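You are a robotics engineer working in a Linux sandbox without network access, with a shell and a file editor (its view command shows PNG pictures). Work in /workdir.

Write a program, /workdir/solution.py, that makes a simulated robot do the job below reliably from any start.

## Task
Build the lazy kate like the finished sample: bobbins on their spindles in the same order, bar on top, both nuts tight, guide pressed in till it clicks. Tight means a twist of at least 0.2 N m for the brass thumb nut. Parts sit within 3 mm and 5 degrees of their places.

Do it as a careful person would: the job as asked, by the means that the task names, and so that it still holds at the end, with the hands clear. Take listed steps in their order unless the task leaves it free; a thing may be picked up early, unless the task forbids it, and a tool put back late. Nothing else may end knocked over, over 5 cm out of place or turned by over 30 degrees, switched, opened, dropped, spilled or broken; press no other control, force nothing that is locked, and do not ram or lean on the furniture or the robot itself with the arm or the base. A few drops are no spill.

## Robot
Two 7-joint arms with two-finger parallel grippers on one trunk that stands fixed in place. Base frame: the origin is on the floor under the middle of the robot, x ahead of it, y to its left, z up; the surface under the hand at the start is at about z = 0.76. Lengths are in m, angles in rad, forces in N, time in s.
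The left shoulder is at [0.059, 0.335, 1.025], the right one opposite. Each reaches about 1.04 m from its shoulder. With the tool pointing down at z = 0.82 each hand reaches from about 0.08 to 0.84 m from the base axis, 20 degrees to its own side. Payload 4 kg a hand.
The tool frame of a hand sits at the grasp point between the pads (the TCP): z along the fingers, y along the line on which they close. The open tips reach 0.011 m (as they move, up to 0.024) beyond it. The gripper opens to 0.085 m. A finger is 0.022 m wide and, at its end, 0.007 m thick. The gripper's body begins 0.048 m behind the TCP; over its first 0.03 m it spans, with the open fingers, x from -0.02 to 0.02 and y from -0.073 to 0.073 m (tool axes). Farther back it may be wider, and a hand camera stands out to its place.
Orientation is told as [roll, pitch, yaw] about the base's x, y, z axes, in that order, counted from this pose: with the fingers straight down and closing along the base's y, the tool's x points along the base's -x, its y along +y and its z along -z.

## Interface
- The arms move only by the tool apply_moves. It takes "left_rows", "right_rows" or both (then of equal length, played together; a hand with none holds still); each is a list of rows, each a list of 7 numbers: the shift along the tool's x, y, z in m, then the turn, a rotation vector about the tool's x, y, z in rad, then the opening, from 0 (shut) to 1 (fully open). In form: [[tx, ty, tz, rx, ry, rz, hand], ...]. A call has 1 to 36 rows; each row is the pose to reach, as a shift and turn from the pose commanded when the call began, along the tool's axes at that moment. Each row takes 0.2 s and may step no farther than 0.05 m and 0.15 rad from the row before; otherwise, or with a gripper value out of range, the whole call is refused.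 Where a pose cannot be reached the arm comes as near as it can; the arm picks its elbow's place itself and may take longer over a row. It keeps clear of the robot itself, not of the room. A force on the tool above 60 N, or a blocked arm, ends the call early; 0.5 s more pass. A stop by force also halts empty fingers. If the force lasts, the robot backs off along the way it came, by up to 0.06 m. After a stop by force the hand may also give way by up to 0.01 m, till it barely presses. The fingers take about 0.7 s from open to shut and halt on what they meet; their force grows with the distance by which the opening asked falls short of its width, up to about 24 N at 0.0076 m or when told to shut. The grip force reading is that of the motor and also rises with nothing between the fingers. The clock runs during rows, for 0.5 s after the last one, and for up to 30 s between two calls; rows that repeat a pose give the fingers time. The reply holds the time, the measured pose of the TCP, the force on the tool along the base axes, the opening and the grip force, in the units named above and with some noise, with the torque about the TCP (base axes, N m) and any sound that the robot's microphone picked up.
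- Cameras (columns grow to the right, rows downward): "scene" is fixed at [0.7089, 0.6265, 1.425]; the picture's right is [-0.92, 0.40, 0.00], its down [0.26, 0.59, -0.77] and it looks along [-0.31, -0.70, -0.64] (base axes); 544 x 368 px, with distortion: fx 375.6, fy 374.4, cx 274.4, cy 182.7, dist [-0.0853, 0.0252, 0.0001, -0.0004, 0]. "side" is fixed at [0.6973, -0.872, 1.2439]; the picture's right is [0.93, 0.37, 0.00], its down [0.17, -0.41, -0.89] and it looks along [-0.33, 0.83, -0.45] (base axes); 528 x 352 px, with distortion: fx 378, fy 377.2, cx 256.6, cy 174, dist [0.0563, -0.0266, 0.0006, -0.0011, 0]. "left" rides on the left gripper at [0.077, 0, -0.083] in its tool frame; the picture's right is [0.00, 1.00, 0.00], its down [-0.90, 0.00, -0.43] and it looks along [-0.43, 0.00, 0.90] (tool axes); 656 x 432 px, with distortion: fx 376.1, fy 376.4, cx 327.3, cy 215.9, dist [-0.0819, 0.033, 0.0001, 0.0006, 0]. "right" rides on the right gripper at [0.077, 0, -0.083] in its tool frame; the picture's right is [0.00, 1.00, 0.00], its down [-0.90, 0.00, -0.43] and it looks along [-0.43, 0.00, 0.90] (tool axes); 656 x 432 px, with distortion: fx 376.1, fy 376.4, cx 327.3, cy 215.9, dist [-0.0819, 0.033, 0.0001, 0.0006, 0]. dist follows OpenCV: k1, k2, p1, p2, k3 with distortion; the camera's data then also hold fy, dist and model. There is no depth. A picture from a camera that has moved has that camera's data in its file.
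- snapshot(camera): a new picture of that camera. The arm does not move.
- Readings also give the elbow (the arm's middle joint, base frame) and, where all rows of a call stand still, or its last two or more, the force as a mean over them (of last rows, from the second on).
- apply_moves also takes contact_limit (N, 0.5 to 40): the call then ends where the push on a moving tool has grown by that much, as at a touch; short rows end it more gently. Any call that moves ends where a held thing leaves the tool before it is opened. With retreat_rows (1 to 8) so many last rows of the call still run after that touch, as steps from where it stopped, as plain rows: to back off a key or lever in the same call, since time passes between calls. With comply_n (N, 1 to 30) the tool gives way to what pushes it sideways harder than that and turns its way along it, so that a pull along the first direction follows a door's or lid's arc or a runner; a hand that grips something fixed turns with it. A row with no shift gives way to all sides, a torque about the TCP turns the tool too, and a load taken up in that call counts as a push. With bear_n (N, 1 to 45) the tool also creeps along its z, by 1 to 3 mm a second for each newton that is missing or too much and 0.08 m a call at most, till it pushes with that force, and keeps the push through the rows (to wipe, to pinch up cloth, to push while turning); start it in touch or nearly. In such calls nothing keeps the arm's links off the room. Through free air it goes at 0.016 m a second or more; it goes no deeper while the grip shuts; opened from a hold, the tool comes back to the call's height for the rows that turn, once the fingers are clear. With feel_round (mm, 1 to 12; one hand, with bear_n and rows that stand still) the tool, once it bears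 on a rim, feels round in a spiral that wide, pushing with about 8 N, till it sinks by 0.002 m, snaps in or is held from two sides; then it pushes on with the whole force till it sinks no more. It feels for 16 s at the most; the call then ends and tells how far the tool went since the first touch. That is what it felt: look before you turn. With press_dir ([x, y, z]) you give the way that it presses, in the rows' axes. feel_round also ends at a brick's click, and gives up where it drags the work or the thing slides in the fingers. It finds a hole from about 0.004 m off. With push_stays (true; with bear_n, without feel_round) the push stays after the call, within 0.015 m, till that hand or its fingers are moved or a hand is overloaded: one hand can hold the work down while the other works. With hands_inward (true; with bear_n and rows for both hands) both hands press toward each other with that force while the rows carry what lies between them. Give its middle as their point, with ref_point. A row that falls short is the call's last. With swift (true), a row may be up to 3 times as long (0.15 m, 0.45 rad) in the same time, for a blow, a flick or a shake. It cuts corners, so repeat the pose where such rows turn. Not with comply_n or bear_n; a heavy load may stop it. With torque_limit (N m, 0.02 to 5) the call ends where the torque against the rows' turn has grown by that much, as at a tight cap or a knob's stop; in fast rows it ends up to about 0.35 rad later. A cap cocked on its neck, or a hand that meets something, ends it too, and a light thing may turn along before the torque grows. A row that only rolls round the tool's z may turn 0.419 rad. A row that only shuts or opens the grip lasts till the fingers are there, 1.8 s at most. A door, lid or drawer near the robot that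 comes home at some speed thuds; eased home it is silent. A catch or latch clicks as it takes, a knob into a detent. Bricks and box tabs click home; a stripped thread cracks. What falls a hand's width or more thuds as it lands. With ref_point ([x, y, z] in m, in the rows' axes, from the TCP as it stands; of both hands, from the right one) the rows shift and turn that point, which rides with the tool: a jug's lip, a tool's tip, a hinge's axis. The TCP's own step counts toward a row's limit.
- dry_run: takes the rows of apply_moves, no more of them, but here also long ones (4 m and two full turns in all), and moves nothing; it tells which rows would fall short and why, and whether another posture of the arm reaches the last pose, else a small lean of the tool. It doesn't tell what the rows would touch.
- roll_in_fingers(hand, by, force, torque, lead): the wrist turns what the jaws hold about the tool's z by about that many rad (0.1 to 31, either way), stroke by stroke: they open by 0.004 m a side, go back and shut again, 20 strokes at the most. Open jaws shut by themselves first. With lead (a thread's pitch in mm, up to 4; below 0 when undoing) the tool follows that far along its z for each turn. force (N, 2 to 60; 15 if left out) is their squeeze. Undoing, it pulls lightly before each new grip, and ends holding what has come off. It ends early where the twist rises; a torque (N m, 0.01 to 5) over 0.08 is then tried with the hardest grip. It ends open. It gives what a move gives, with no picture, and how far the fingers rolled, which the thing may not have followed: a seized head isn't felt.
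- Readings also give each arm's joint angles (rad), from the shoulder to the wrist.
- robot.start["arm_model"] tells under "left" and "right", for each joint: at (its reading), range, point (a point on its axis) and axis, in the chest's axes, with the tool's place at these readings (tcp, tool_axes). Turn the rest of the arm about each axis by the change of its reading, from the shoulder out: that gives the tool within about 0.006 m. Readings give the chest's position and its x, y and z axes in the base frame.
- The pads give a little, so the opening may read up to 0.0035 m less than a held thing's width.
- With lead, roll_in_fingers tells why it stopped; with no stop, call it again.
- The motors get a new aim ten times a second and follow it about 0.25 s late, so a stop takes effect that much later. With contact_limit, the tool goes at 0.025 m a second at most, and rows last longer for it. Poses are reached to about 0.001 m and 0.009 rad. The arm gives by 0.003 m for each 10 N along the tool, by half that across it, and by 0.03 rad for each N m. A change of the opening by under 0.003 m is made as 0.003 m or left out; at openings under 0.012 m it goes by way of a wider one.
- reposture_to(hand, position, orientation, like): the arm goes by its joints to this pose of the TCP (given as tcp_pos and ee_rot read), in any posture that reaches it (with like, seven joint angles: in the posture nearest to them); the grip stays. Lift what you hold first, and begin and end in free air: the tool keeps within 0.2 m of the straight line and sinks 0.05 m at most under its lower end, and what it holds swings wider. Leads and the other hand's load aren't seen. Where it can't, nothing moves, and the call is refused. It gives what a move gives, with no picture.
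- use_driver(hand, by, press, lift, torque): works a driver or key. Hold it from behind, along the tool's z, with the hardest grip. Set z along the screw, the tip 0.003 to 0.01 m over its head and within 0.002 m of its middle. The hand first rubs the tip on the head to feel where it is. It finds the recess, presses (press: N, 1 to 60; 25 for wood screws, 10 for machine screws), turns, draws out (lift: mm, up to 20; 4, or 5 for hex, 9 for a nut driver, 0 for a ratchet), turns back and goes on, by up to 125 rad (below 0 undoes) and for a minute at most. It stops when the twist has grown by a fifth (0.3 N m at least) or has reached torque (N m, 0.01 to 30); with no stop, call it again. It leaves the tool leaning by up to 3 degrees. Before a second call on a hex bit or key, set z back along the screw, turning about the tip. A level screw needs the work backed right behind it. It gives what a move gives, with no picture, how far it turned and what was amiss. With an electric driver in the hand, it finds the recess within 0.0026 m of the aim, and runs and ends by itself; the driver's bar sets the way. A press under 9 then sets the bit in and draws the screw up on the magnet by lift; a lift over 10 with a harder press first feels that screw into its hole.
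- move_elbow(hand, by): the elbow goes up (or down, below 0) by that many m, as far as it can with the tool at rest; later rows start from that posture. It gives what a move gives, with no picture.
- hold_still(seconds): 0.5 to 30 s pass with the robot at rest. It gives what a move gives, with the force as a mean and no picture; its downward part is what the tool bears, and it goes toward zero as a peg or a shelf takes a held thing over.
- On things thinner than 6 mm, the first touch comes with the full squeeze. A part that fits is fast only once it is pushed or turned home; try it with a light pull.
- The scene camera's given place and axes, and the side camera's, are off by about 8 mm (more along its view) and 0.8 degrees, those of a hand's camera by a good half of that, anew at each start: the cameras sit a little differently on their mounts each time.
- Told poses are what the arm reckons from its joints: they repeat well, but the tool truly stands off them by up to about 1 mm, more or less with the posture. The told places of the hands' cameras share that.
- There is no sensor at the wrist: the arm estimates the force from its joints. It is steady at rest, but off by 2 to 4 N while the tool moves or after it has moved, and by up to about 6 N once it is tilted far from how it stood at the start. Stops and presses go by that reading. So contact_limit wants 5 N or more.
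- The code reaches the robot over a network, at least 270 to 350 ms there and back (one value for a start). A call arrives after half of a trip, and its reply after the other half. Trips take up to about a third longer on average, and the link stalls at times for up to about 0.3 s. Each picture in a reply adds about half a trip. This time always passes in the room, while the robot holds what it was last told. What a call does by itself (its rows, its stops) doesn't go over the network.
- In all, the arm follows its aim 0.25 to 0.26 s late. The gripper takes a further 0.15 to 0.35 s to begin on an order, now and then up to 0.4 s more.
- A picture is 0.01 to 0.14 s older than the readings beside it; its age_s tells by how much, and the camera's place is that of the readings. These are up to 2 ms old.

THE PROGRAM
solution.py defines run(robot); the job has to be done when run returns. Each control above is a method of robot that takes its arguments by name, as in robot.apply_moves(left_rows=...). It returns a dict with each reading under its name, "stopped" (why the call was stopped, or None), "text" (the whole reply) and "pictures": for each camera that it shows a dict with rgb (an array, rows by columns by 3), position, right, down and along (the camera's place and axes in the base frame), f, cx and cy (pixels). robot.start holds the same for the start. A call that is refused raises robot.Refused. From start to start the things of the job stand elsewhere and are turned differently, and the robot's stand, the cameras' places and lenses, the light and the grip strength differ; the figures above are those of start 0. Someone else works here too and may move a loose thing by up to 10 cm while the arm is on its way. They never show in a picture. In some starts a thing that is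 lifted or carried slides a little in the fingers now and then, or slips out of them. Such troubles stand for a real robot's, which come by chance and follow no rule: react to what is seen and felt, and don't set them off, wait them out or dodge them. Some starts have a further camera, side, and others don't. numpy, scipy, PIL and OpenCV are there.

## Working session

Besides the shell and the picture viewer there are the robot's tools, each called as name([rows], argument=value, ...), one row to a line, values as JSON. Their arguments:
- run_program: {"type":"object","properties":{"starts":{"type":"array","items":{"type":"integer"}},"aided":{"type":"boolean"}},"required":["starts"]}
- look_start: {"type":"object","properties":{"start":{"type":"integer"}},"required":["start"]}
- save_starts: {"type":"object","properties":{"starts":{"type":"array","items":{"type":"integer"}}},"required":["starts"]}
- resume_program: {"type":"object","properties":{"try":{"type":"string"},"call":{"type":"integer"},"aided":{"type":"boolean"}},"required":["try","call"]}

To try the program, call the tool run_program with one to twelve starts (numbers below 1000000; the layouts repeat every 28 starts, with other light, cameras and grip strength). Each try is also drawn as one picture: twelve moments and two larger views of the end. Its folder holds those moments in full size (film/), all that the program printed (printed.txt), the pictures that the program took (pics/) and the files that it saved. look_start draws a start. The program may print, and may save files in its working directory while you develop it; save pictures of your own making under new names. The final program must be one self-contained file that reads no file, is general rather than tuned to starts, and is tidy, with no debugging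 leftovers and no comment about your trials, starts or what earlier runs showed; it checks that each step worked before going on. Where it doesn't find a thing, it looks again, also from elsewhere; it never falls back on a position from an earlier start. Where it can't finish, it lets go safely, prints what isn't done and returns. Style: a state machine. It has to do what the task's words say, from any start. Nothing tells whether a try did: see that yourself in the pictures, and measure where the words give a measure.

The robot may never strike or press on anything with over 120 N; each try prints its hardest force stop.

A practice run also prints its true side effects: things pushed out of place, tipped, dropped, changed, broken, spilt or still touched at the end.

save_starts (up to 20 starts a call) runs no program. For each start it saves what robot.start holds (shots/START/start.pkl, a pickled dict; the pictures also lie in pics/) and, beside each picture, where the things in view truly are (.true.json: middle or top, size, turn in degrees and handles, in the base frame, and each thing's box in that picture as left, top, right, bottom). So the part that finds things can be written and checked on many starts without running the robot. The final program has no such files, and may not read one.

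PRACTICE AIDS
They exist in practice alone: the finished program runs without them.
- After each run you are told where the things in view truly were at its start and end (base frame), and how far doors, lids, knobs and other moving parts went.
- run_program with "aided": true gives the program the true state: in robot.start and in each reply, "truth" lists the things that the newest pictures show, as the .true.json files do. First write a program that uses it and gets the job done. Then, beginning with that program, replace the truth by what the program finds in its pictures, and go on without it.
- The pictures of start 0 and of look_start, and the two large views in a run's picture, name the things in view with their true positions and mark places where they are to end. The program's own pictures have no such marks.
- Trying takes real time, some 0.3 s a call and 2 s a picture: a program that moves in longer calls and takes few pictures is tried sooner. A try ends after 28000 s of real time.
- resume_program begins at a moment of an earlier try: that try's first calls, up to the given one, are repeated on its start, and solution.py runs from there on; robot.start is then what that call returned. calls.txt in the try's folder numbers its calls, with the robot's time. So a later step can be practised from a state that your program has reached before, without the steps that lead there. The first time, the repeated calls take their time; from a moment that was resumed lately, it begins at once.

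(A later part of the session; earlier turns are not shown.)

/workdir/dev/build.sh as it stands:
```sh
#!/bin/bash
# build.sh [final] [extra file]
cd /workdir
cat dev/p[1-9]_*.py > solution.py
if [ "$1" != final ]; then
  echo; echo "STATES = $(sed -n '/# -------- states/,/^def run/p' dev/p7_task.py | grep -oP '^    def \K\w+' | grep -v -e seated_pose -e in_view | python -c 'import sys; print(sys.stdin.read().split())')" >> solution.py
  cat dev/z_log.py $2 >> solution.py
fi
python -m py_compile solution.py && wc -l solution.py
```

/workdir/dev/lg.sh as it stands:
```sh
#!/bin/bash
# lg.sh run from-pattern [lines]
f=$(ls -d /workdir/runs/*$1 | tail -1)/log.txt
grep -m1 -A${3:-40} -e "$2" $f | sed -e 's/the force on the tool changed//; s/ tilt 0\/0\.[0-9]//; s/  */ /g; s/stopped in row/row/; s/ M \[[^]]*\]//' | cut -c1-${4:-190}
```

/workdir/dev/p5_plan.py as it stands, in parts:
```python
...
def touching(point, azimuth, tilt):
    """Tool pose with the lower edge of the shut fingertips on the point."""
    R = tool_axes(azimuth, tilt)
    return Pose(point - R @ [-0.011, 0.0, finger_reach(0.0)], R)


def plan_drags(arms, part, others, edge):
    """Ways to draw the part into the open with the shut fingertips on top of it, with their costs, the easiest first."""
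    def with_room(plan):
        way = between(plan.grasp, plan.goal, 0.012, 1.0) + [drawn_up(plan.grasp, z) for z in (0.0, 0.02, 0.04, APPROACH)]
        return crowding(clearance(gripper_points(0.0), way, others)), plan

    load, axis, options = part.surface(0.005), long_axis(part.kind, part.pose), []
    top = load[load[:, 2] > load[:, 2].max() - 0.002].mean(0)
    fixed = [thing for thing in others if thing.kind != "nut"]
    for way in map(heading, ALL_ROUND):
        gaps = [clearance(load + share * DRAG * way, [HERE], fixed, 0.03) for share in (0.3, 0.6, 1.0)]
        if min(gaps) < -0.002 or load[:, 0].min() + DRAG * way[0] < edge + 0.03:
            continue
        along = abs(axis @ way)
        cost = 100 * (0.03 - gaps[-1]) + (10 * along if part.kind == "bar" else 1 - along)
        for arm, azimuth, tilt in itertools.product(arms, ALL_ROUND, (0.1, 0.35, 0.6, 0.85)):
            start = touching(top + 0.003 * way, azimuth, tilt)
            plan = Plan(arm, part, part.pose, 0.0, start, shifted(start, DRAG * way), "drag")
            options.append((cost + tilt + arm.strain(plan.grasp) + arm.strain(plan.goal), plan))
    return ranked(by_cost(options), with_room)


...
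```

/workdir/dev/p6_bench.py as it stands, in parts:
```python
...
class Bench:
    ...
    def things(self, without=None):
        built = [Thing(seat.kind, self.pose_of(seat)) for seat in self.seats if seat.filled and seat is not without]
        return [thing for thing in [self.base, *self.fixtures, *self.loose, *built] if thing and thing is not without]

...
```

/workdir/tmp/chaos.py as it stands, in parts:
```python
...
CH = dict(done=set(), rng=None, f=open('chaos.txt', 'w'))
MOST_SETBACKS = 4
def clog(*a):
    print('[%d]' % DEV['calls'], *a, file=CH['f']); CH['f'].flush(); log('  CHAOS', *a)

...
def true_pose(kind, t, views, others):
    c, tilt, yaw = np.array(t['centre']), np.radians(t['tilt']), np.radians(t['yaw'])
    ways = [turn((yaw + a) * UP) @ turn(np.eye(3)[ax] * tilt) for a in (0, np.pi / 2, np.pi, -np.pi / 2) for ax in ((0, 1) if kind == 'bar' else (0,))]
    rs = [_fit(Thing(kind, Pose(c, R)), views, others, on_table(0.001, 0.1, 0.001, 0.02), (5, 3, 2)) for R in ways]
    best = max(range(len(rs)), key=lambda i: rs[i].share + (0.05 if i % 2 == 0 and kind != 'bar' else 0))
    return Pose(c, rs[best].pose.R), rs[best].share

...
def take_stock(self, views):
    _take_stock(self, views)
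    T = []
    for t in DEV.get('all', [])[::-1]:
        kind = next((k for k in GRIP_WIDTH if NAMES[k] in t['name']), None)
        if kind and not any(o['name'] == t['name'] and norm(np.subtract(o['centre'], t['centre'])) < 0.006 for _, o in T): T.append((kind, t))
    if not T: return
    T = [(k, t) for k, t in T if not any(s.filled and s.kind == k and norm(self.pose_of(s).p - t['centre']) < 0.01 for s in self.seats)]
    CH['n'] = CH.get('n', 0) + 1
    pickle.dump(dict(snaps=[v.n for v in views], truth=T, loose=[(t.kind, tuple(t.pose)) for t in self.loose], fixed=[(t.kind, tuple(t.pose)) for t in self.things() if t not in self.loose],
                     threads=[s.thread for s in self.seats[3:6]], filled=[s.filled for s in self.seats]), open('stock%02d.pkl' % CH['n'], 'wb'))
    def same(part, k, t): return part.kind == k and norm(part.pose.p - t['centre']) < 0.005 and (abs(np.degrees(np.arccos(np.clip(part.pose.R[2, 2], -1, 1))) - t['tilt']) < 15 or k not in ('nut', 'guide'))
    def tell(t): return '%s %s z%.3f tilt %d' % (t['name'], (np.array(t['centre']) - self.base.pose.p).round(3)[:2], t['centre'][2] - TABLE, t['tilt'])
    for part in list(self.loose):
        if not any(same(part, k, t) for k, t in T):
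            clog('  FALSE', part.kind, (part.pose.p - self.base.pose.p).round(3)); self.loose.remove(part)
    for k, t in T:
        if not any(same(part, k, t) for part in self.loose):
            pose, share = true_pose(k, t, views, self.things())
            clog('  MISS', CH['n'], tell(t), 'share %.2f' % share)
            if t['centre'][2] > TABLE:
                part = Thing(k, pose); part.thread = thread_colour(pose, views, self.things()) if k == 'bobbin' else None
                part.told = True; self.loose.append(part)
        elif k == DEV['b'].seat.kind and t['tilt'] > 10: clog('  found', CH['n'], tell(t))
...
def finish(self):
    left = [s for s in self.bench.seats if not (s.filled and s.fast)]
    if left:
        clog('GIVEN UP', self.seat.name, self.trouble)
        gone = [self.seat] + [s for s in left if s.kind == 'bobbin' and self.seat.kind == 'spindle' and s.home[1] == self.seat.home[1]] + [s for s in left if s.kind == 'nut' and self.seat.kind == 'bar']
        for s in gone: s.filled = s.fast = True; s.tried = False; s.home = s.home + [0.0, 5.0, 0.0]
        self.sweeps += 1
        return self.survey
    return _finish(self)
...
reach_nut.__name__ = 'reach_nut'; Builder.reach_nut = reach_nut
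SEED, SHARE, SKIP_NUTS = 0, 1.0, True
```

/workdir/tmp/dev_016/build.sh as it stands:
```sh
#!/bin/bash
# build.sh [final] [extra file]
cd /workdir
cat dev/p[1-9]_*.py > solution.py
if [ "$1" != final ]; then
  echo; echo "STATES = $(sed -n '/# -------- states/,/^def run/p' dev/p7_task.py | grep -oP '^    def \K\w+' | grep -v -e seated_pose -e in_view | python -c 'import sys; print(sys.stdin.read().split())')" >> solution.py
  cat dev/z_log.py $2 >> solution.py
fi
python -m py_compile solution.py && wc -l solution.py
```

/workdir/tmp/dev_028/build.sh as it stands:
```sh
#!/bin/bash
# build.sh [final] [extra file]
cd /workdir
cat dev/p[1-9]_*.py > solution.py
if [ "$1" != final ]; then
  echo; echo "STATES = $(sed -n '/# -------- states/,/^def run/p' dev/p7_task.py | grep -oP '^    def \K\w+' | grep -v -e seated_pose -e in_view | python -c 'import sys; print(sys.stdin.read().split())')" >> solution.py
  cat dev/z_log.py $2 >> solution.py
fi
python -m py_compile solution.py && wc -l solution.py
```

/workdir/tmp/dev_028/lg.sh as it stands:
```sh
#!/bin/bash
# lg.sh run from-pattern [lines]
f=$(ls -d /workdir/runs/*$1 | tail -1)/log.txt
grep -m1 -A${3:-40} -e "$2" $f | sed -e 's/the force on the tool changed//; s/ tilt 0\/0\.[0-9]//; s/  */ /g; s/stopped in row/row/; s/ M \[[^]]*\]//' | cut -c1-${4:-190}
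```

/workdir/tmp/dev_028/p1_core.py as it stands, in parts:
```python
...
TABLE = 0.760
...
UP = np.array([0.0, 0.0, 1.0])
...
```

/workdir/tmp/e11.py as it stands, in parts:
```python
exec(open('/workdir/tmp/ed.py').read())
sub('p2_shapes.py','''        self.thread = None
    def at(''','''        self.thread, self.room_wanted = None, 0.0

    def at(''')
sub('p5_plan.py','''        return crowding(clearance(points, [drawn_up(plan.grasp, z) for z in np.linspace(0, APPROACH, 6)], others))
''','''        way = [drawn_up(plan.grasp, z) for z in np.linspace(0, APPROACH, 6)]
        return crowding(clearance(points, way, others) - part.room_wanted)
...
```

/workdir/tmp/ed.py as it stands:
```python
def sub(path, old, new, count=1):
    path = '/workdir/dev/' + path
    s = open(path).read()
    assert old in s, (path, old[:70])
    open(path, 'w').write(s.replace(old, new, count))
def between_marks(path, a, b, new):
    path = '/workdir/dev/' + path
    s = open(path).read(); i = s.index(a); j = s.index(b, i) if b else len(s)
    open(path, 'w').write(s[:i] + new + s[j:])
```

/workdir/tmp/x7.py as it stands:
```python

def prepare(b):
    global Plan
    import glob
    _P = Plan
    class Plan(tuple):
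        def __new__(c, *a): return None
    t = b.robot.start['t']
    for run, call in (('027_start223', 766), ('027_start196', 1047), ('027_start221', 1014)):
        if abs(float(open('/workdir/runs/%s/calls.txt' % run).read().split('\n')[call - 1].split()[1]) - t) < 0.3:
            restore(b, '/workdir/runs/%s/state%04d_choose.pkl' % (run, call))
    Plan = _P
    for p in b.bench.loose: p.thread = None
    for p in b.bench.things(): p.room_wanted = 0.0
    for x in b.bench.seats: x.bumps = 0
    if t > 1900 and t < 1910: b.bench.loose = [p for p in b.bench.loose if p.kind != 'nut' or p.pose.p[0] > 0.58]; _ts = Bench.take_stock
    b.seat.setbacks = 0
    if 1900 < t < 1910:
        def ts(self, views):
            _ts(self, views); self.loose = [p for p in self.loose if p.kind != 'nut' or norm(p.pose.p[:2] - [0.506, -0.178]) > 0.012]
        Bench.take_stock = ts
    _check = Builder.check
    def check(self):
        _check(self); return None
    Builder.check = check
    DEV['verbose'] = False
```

```bash
cd /workdir; dev/lg.sh 032_start196 'plan' 40 200; dev/lg.sh 033_start223 'DRAG' 40 200
```

```text
[1050 1914s] plan right nut right DRAG nut to [ 0.5605 -0.2138 0.811 ] from [ 0.605 -0.222 0.771] tilt 0.35 az 0.26 roll 0.00 -> 0.35 0.26
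[1050 1914s] cpu 15
[1050 1914s] DRAG right nut
[1054 1942s] call right {'bear_n': 6} p [0.6045, -0.226, 0.8105] F [-0.4, -0.9, 5.7] w 0.0 
[1055 1949s] call right {'bear_n': 6} p [0.5608, -0.2134, 0.7858] F [0.5, -3.0, 3.6] w 0.0 
[1056 1951s] SURVEY right nut
[1094 2005s] stock bas (-0.2,-0.8,0.0) | sam (-0.9,-1.1,0.0) | sta (-0.1,-0.6,-0.6) | nut (-0.9,-1.1,0.2) | gui (-0.2,0.4,-2.8) [0, 0, 0]
[1097 2019s] plan right nut left DRAG nut to [ 0.5457 -0.2193 0.8002] from [ 0.6041 -0.2221 0.7682] tilt 0.85 az -0.26 roll 0.00 -> 0.85 -0.26
[1097 2019s] cpu 17
[1097 2019s] DRAG right nut
[1102 2053s] call left {'bear_n': 6} p [0.5904, -0.2198, 0.7996] F [1.5, 2.3, 5.5] w 0.0 
[1103 2060s] call left {'bear_n': 6} p [0.5486, -0.2193, 0.7834] F [5.7, 0.7, 7.4] w 0.0 
[1104 2062s] SURVEY right nut
[1144 2116s] stock bas (0.3,-0.3,0.0) | sam (-0.7,-0.1,0.0) | sta (0.2,-0.4,-0.7) | nut (-4.6,0.8,-3.5) | gui (0.4,-0.1,-1.6) [0, 0, 0]
[1147 2131s] plan right nut right DRAG nut to [ 0.5479 -0.2177 0.8017] from [ 0.5944 -0.2192 0.7675] tilt 0.35 az 0.79 roll 0.00 -> 0.35 0.79
[1147 2131s] DRAG right nut
[1151 2156s] call right {'bear_n': 6} p [0.5938, -0.218, 0.8026] F [-0.3, -0.2, 6.1] w 0.0 
[1152 2163s] call right {'bear_n': 6} p [0.5502, -0.2182, 0.7856] F [0.8, -1.1, 6.2] w 0.0 
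[1153 2165s] SURVEY right nut
[1180 2214s] reposture_to right {'hand': 'right'} p [0.4404, -0.4498, 1.1004] F [0.1, -3.3, 1.2] w 0.0848 
[1192 2228s] stock bas (-0.0,-0.8,0.0) | sam (-0.7,-0.4,0.0) | sta (0.1,-0.5,-0.9) | nut (-0.5,-1.0,0.2) | gui (0.1,0.2,-2.2) [0, 0, 0]
[1195 2248s] reposture_to left {'hand': 'left'} p [0.4401, 0.4505, 1.1003] F [-0.9, 1.1, 0.6] w 0.0852 
[1196 2248s] plan right nut left DRAG nut to [ 0.5547 -0.2096 0.8021] from [ 0.6055 -0.222 0.7682] tilt 0.60 az 0.00 roll 0.00 -> 0.60 0.00
[1196 2248s] cpu 16
[1196 2248s] DRAG right nut
[1200 2279s] call left {'bear_n': 6} p [0.5984, -0.2216, 0.8015] F [-0.2, 3.4, 6.1] w 0.0 
[1201 2286s] call left {'bear_n': 6} p [0.5577, -0.21, 0.7857] F [5.8, 1.4, 4.4] w 0.0 
[1202 2288s] SURVEY right nut
[1242 2342s] stock bas (0.3,-0.5,0.0) | sam (-0.3,-0.4,0.0) | sta (0.2,-0.4,-0.9) | nut (-4.4,1.3,-3.7) | gui (0.3,-0.2,-1.8) [0, 0, 0]
[1245 2356s] plan right nut left DRAG nut to [ 0.5443 -0.2175 0.8012] from [ 0.5966 -0.2187 0.7673] tilt 0.60 az -0.26 roll 0.00 -> 0.60 -0.26
[1245 2356s] cpu 16
[1245 2356s] DRAG right nut
[1249 2388s] call left {'bear_n': 6} p [0.5895, -0.2175, 0.8003] F [-1.4, 3.1, 5.8] w 0.0 
[1250 2395s] call left {'bear_n': 6} p [0.5481, -0.2172, 0.7857] F [5.9, 0.7, 5.0] w 0.0 
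[1251 2397s] SURVEY right nut
[1291 2450s] stock bas (0.3,-0.4,0.0) | sam (-0.5,-0.2,0.0) | sta (0.4,-0.3,-0.9) | nut (-0.4,-0.1,-0.2) | gui (0.5,0.4,-1.5) [0, 0, 0]
[1294 2466s] plan right nut left DRAG nut to [ 0.5678 -0.2097 0.8017] from [ 0.6186 -0.2221 0.7678] tilt 0.60 az 0.00 roll 0.00 -> 0.60 0.00
[1294 2466s] cpu 19
[1294 2466s] DRAG right nut
[1298 2500s] call left {'bear_n': 6} p [0.6119, -0.2212, 0.8016] F [0.0, 1.7, 6.5] w 0.0 
[1299 2507s] call left {'bear_n': 6} p [0.5703, -0.2099, 0.7855] F [5.8, 1.7, 5.2] w 0.0 
[823 1486s] plan top bar right DRAG bar to [ 0.5961 -0.057 0.8115] from [ 0.6442 -0.0655 0.7735] tilt 0.10 az 1.57 roll -0.00 -> 0.10 1.57
[823 1486s] DRAG top bar
[827 1502s] call right {'bear_n': 6} p [0.6416, -0.0574, 0.8111] F [-0.2, -1.5, 5.6] w 0.0 
[828 1509s] call right {'bear_n': 6} p [0.5957, -0.0574, 0.7934] F [0.8, -0.2, 2.7] w 0.0 
[829 1511s] SURVEY top bar
[867 1561s] stock bas (0.3,0.4,0.0) | sam (-0.7,0.9,0.0) | sta (-0.6,-0.8,0.8) | bar (-0.3,1.2,-0.5) | nut (-0.1,0.9,0.2) | nut (-0.9,0.7,0.0) | gui (-0.3,-0.1,1.0) LYING [0, 0, 0]
[870 1577s] plan top bar right DRAG bar to [ 0.5857 -0.0573 0.7984] from [ 0.6337 -0.0658 0.7665] tilt 0.10 az 1.57 roll -0.00 -> 0.10 1.57
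[870 1577s] DRAG top bar
[874 1598s] call right {'bear_n': 6} p [0.631, -0.0578, 0.799] F [-1.3, -1.4, 6.4] w 0.0 
[875 1605s] call right {'bear_n': 6} p [0.5888, -0.0567, 0.799] F [5.0, -1.6, 5.1] w 0.0 
[876 1607s] SURVEY top bar
[914 1657s] stock bas (0.1,0.3,0.0) | sam (-0.9,1.1,0.0) | sta (-0.4,-0.7,0.8) | bar (-0.8,1.6,-0.3) | nut (-0.4,0.9,0.4) | nut (-1.0,0.4,0.1) | gui (-0.3,0.3,1.0) LYING [0, 0, 0]
[917 1675s] reposture_to left {'hand': 'left'} p [0.4398, 0.4498, 1.1004] F [1.4, -1.5, -1.7] w 0.0851 
[918 1675s] plan top bar right from [ 0.5902 -0.0644 0.7667] tilt 0.75 az 1.58 roll -0.00 -> 0.75 1.57
[921 1684s] pick bar [37] share 0.98 n117 moved (-0.3,-0.2,-0.1) err(-1.1,1.4,-0.3)
[929 1700s] line_up base [38] share 0.94 n31 moved (-0.7,0.8,0.0) err(-0.6,1.0,0.0)
[929 1700s] line_up base [38] share 0.94 n31 moved (-0.6,0.8,0.0) err(-0.6,1.0,0.0)
[935 1712s] held bar [38, 39, 40] share 0.86 n363 moved (-0.0,-0.5,-0.0) rot [0.001, -0.005, -0.0] err(-0.4,0.5,0.3)
[941 1722s] insert -> release left -0.3
[944 1726s] check base [41] share 0.56 n178 moved (-0.8,0.7,-0.5) err(-0.7,1.0,0.0)
[944 1726s] check base [41] share 0.57 n178 moved (-0.8,0.7,-0.5) err(-0.7,1.0,0.0)
[945 1726s] check base [42] share 0.42 n318 moved (-0.9,-0.9,-0.6) err(-0.8,-0.7,0.0)
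[945 1726s] check base [42] share 0.43 n318 moved (-0.8,-0.9,-0.7) err(-0.7,-0.7,0.0)
[945 1726s] check bar [41, 42] share 0.82 n215 moved (-1.0,-0.0,-0.0) err(-1.0,0.3,0.4)
[945 1726s] END ['right nut', 'left nut', 'thread guide']
```

```bash
cd /workdir; cat > tmp/e12.py <<'E'
exec(open('/workdir/tmp/ed.py').read())
sub('p5_plan.py','touching(top + 0.003 * way, azimuth, tilt)','touching(top + (-0.008 if part.kind == "nut" else 0.003) * way, azimuth, tilt)')
E
python tmp/e12.py; dev/build.sh dev tmp/x7.py
```

```text
1991 solution.py
```

resume_program(try="027_start196", call=1047, aided=true)

```text
start 196: the program ran to its end; ended at 2192 s after 128 calls; force stops 0; side effects: none; picture: runs/034_start196/film.png
truly, at the start (base frame, m): wooden spindle middle [0.628, 0.303, 0.84], turned -73.0 degrees; red bobbin middle [0.496, 0.077, 0.809], turned 10.0 degrees; wooden spindle middle [0.642, 0.255, 0.84], turned -73.0 degrees; yellow bobbin middle [0.484, 0.208, 0.809], turned -56.0 degrees; wooden spindle middle [0.657, 0.207, 0.84], turned -73.0 degrees; blue bobbin middle [0.468, 0.305, 0.809], turned -171.0 degrees; top bar middle [0.484, -0.348, 0.767], turned -90.0 degrees; brass thumb nut middle [0.513, -0.178, 0.768], turned -10.0 degrees; brass thumb nut middle [0.462, -0.038, 0.768], turned -155.0 degrees; white thread guide middle [0.564, 0.222, 0.788], turned -47.0 degrees; spindle stand middle [0.65, 0.231, 0.776], turned -73.0 degrees; lazy kate base middle [0.613, -0.06, 0.842], turned -90.0 degrees; finished sample kate middle [0.633, -0.365, 0.854], turned -90.0 degrees
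truly, at the end (base frame, m): wooden spindle middle [0.635, -0.06, 0.843], turned -60.0 degrees; red bobbin middle [0.496, 0.077, 0.809], turned 9.0 degrees; wooden spindle middle [0.635, -0.128, 0.843], turned -73.0 degrees; yellow bobbin middle [0.634, -0.061, 0.838], turned -178.0 degrees; wooden spindle middle [0.55, 0.162, 0.765], turned -35.0 degrees; blue bobbin middle [0.497, 0.123, 0.79], turned 56.0 degrees; top bar middle [0.635, -0.061, 0.904], turned -90.0 degrees; brass thumb nut middle [0.506, -0.178, 0.768], turned -15.0 degrees; brass thumb nut middle [0.635, -0.175, 0.925], turned 20.0 degrees; white thread guide middle [0.564, 0.222, 0.788], turned -47.0 degrees; lazy kate base middle [0.614, -0.06, 0.842], turned -90.0 degrees; finished sample kate middle [0.633, -0.365, 0.854], turned -90.0 degrees; ball winder core middle [0.84, -0.03, 0.807], turned -90.0 degrees; ball winder core middle [0.9, -0.11, 0.807], turned -90.0 degrees; ball winder crank middle [0.76, -0.47, 0.823], turned to 0.0 degrees (shut 0.0, open 360.0); ball winder chuck middle [0.91, -0.398, 0.811], turned to 0.0 degrees (shut 0.0, open 360.0)
truly, parts that move: ball winder crank turns from 0 (shut) to 360 (open) degrees: 0 at the start, 0 to 0 on the way, 0 at the end; ball winder chuck turns from 0 (shut) to 360 (open) degrees: 0 at the start, 0 to 0 on the way, 0 at the end
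Not done: right nut, left nut, thread guide
..........
```

```bash
cd /workdir; dev/lg.sh 034_start196 'plan' 40 170 | grep -v -e SURVEY -e cpu -e '] DRAG'
```

```text
[1050 1914s] plan right nut left DRAG nut to [ 0.5633 -0.2268 0.8107] from [ 0.605 -0.222 0.771] tilt 0.60 az 0.00 roll 0.00 -> 0.60 0.00
[1054 1944s] call left {'bear_n': 6} p [0.6088, -0.2278, 0.8087] F [1.0, -0.1, 5.1] w 0.0 
[1055 1951s] call left {'bear_n': 6} p [0.5626, -0.227, 0.8006] F [2.4, 0.6, 0.0] w 0.0 
[1096 2008s] stock bas (0.4,-0.5,0.0) | sam (-0.3,-0.2,0.0) | sta (0.2,-0.4,-0.9) | nut (-0.7,-0.0,0.2) | gui (0.2,0.3,-2.3) [0, 0, 0]
[1099 2023s] plan right nut left DRAG nut to [ 0.5589 -0.222 0.8021] from [ 0.6003 -0.222 0.7682] tilt 0.60 az 0.00 roll 0.00 -> 0.60 0.00
[1103 2056s] call left {'bear_n': 6} p [0.6046, -0.2219, 0.8017] F [0.4, 1.8, 5.7] w 0.0 
[1104 2063s] call left {'bear_n': 6} p [0.5625, -0.2227, 0.8016] F [4.3, 0.8, 4.7] w 0.0 
[1120 2091s] reposture_to left {'hand': 'left'} p [0.4397, 0.4498, 1.0999] F [0.6, 2.6, 1.2] w 0.0852 
[1146 2122s] stock bas (0.3,-0.4,0.0) | sam (-0.6,-0.2,0.0) | sta (0.3,-0.3,-0.9) | nut (0.2,-0.4,-0.2) | gui (0.4,0.0,-1.7) [0, 0, 0]
[1149 2138s] plan right nut left from [ 0.5552 -0.2224 0.7678] tilt 0.50 az -1.31 roll 0.00 -> 0.50 -0.77
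[1152 2151s] pick nut [24] share 1.00 n124 moved (0.7,0.9,0.2) err(0.9,0.5,0.0)
[1168 2181s] held nut [25, 26, 27] share 0.90 n224 moved (0.0,-0.2,0.3) rot [0.0, 0.002, 0.0] err(0.9,0.2,-0.3) tilt 1/0.2
[1171 2187s] insert -> release left 0.8
[1175 2191s] check nut [28, 29] share 0.98 n176 moved (-1.6,-1.2,-1.5) err(-1.3,-1.5,-1.6) tilt 0/1.4
[1175 2191s] END ['right nut', 'left nut', 'thread guide']
```

```bash
cd /workdir; python - <<'E'
s=open('tmp/chaos.py').read()
s=s.replace("; self.loose.remove(part)\n","\n").replace("if t['centre'][2] > TABLE:","if False:").replace("SEED, SHARE, SKIP_NUTS = 0, 1.0, True","SEED, SHARE, SKIP_NUTS = 1, 0.7, True").replace("MOST_SETBACKS = 4","MOST_SETBACKS = 5")
s=s.replace("pose, share = true_pose(k, t, views, self.things())","share = 0")
s=s.replace("        clog('GIVEN UP'","        clog('GIVEN UP'")
open('tmp/chaos.py','w').write(s)
E
dev/build.sh dev tmp/chaos.py
```

```text
2056 solution.py
```

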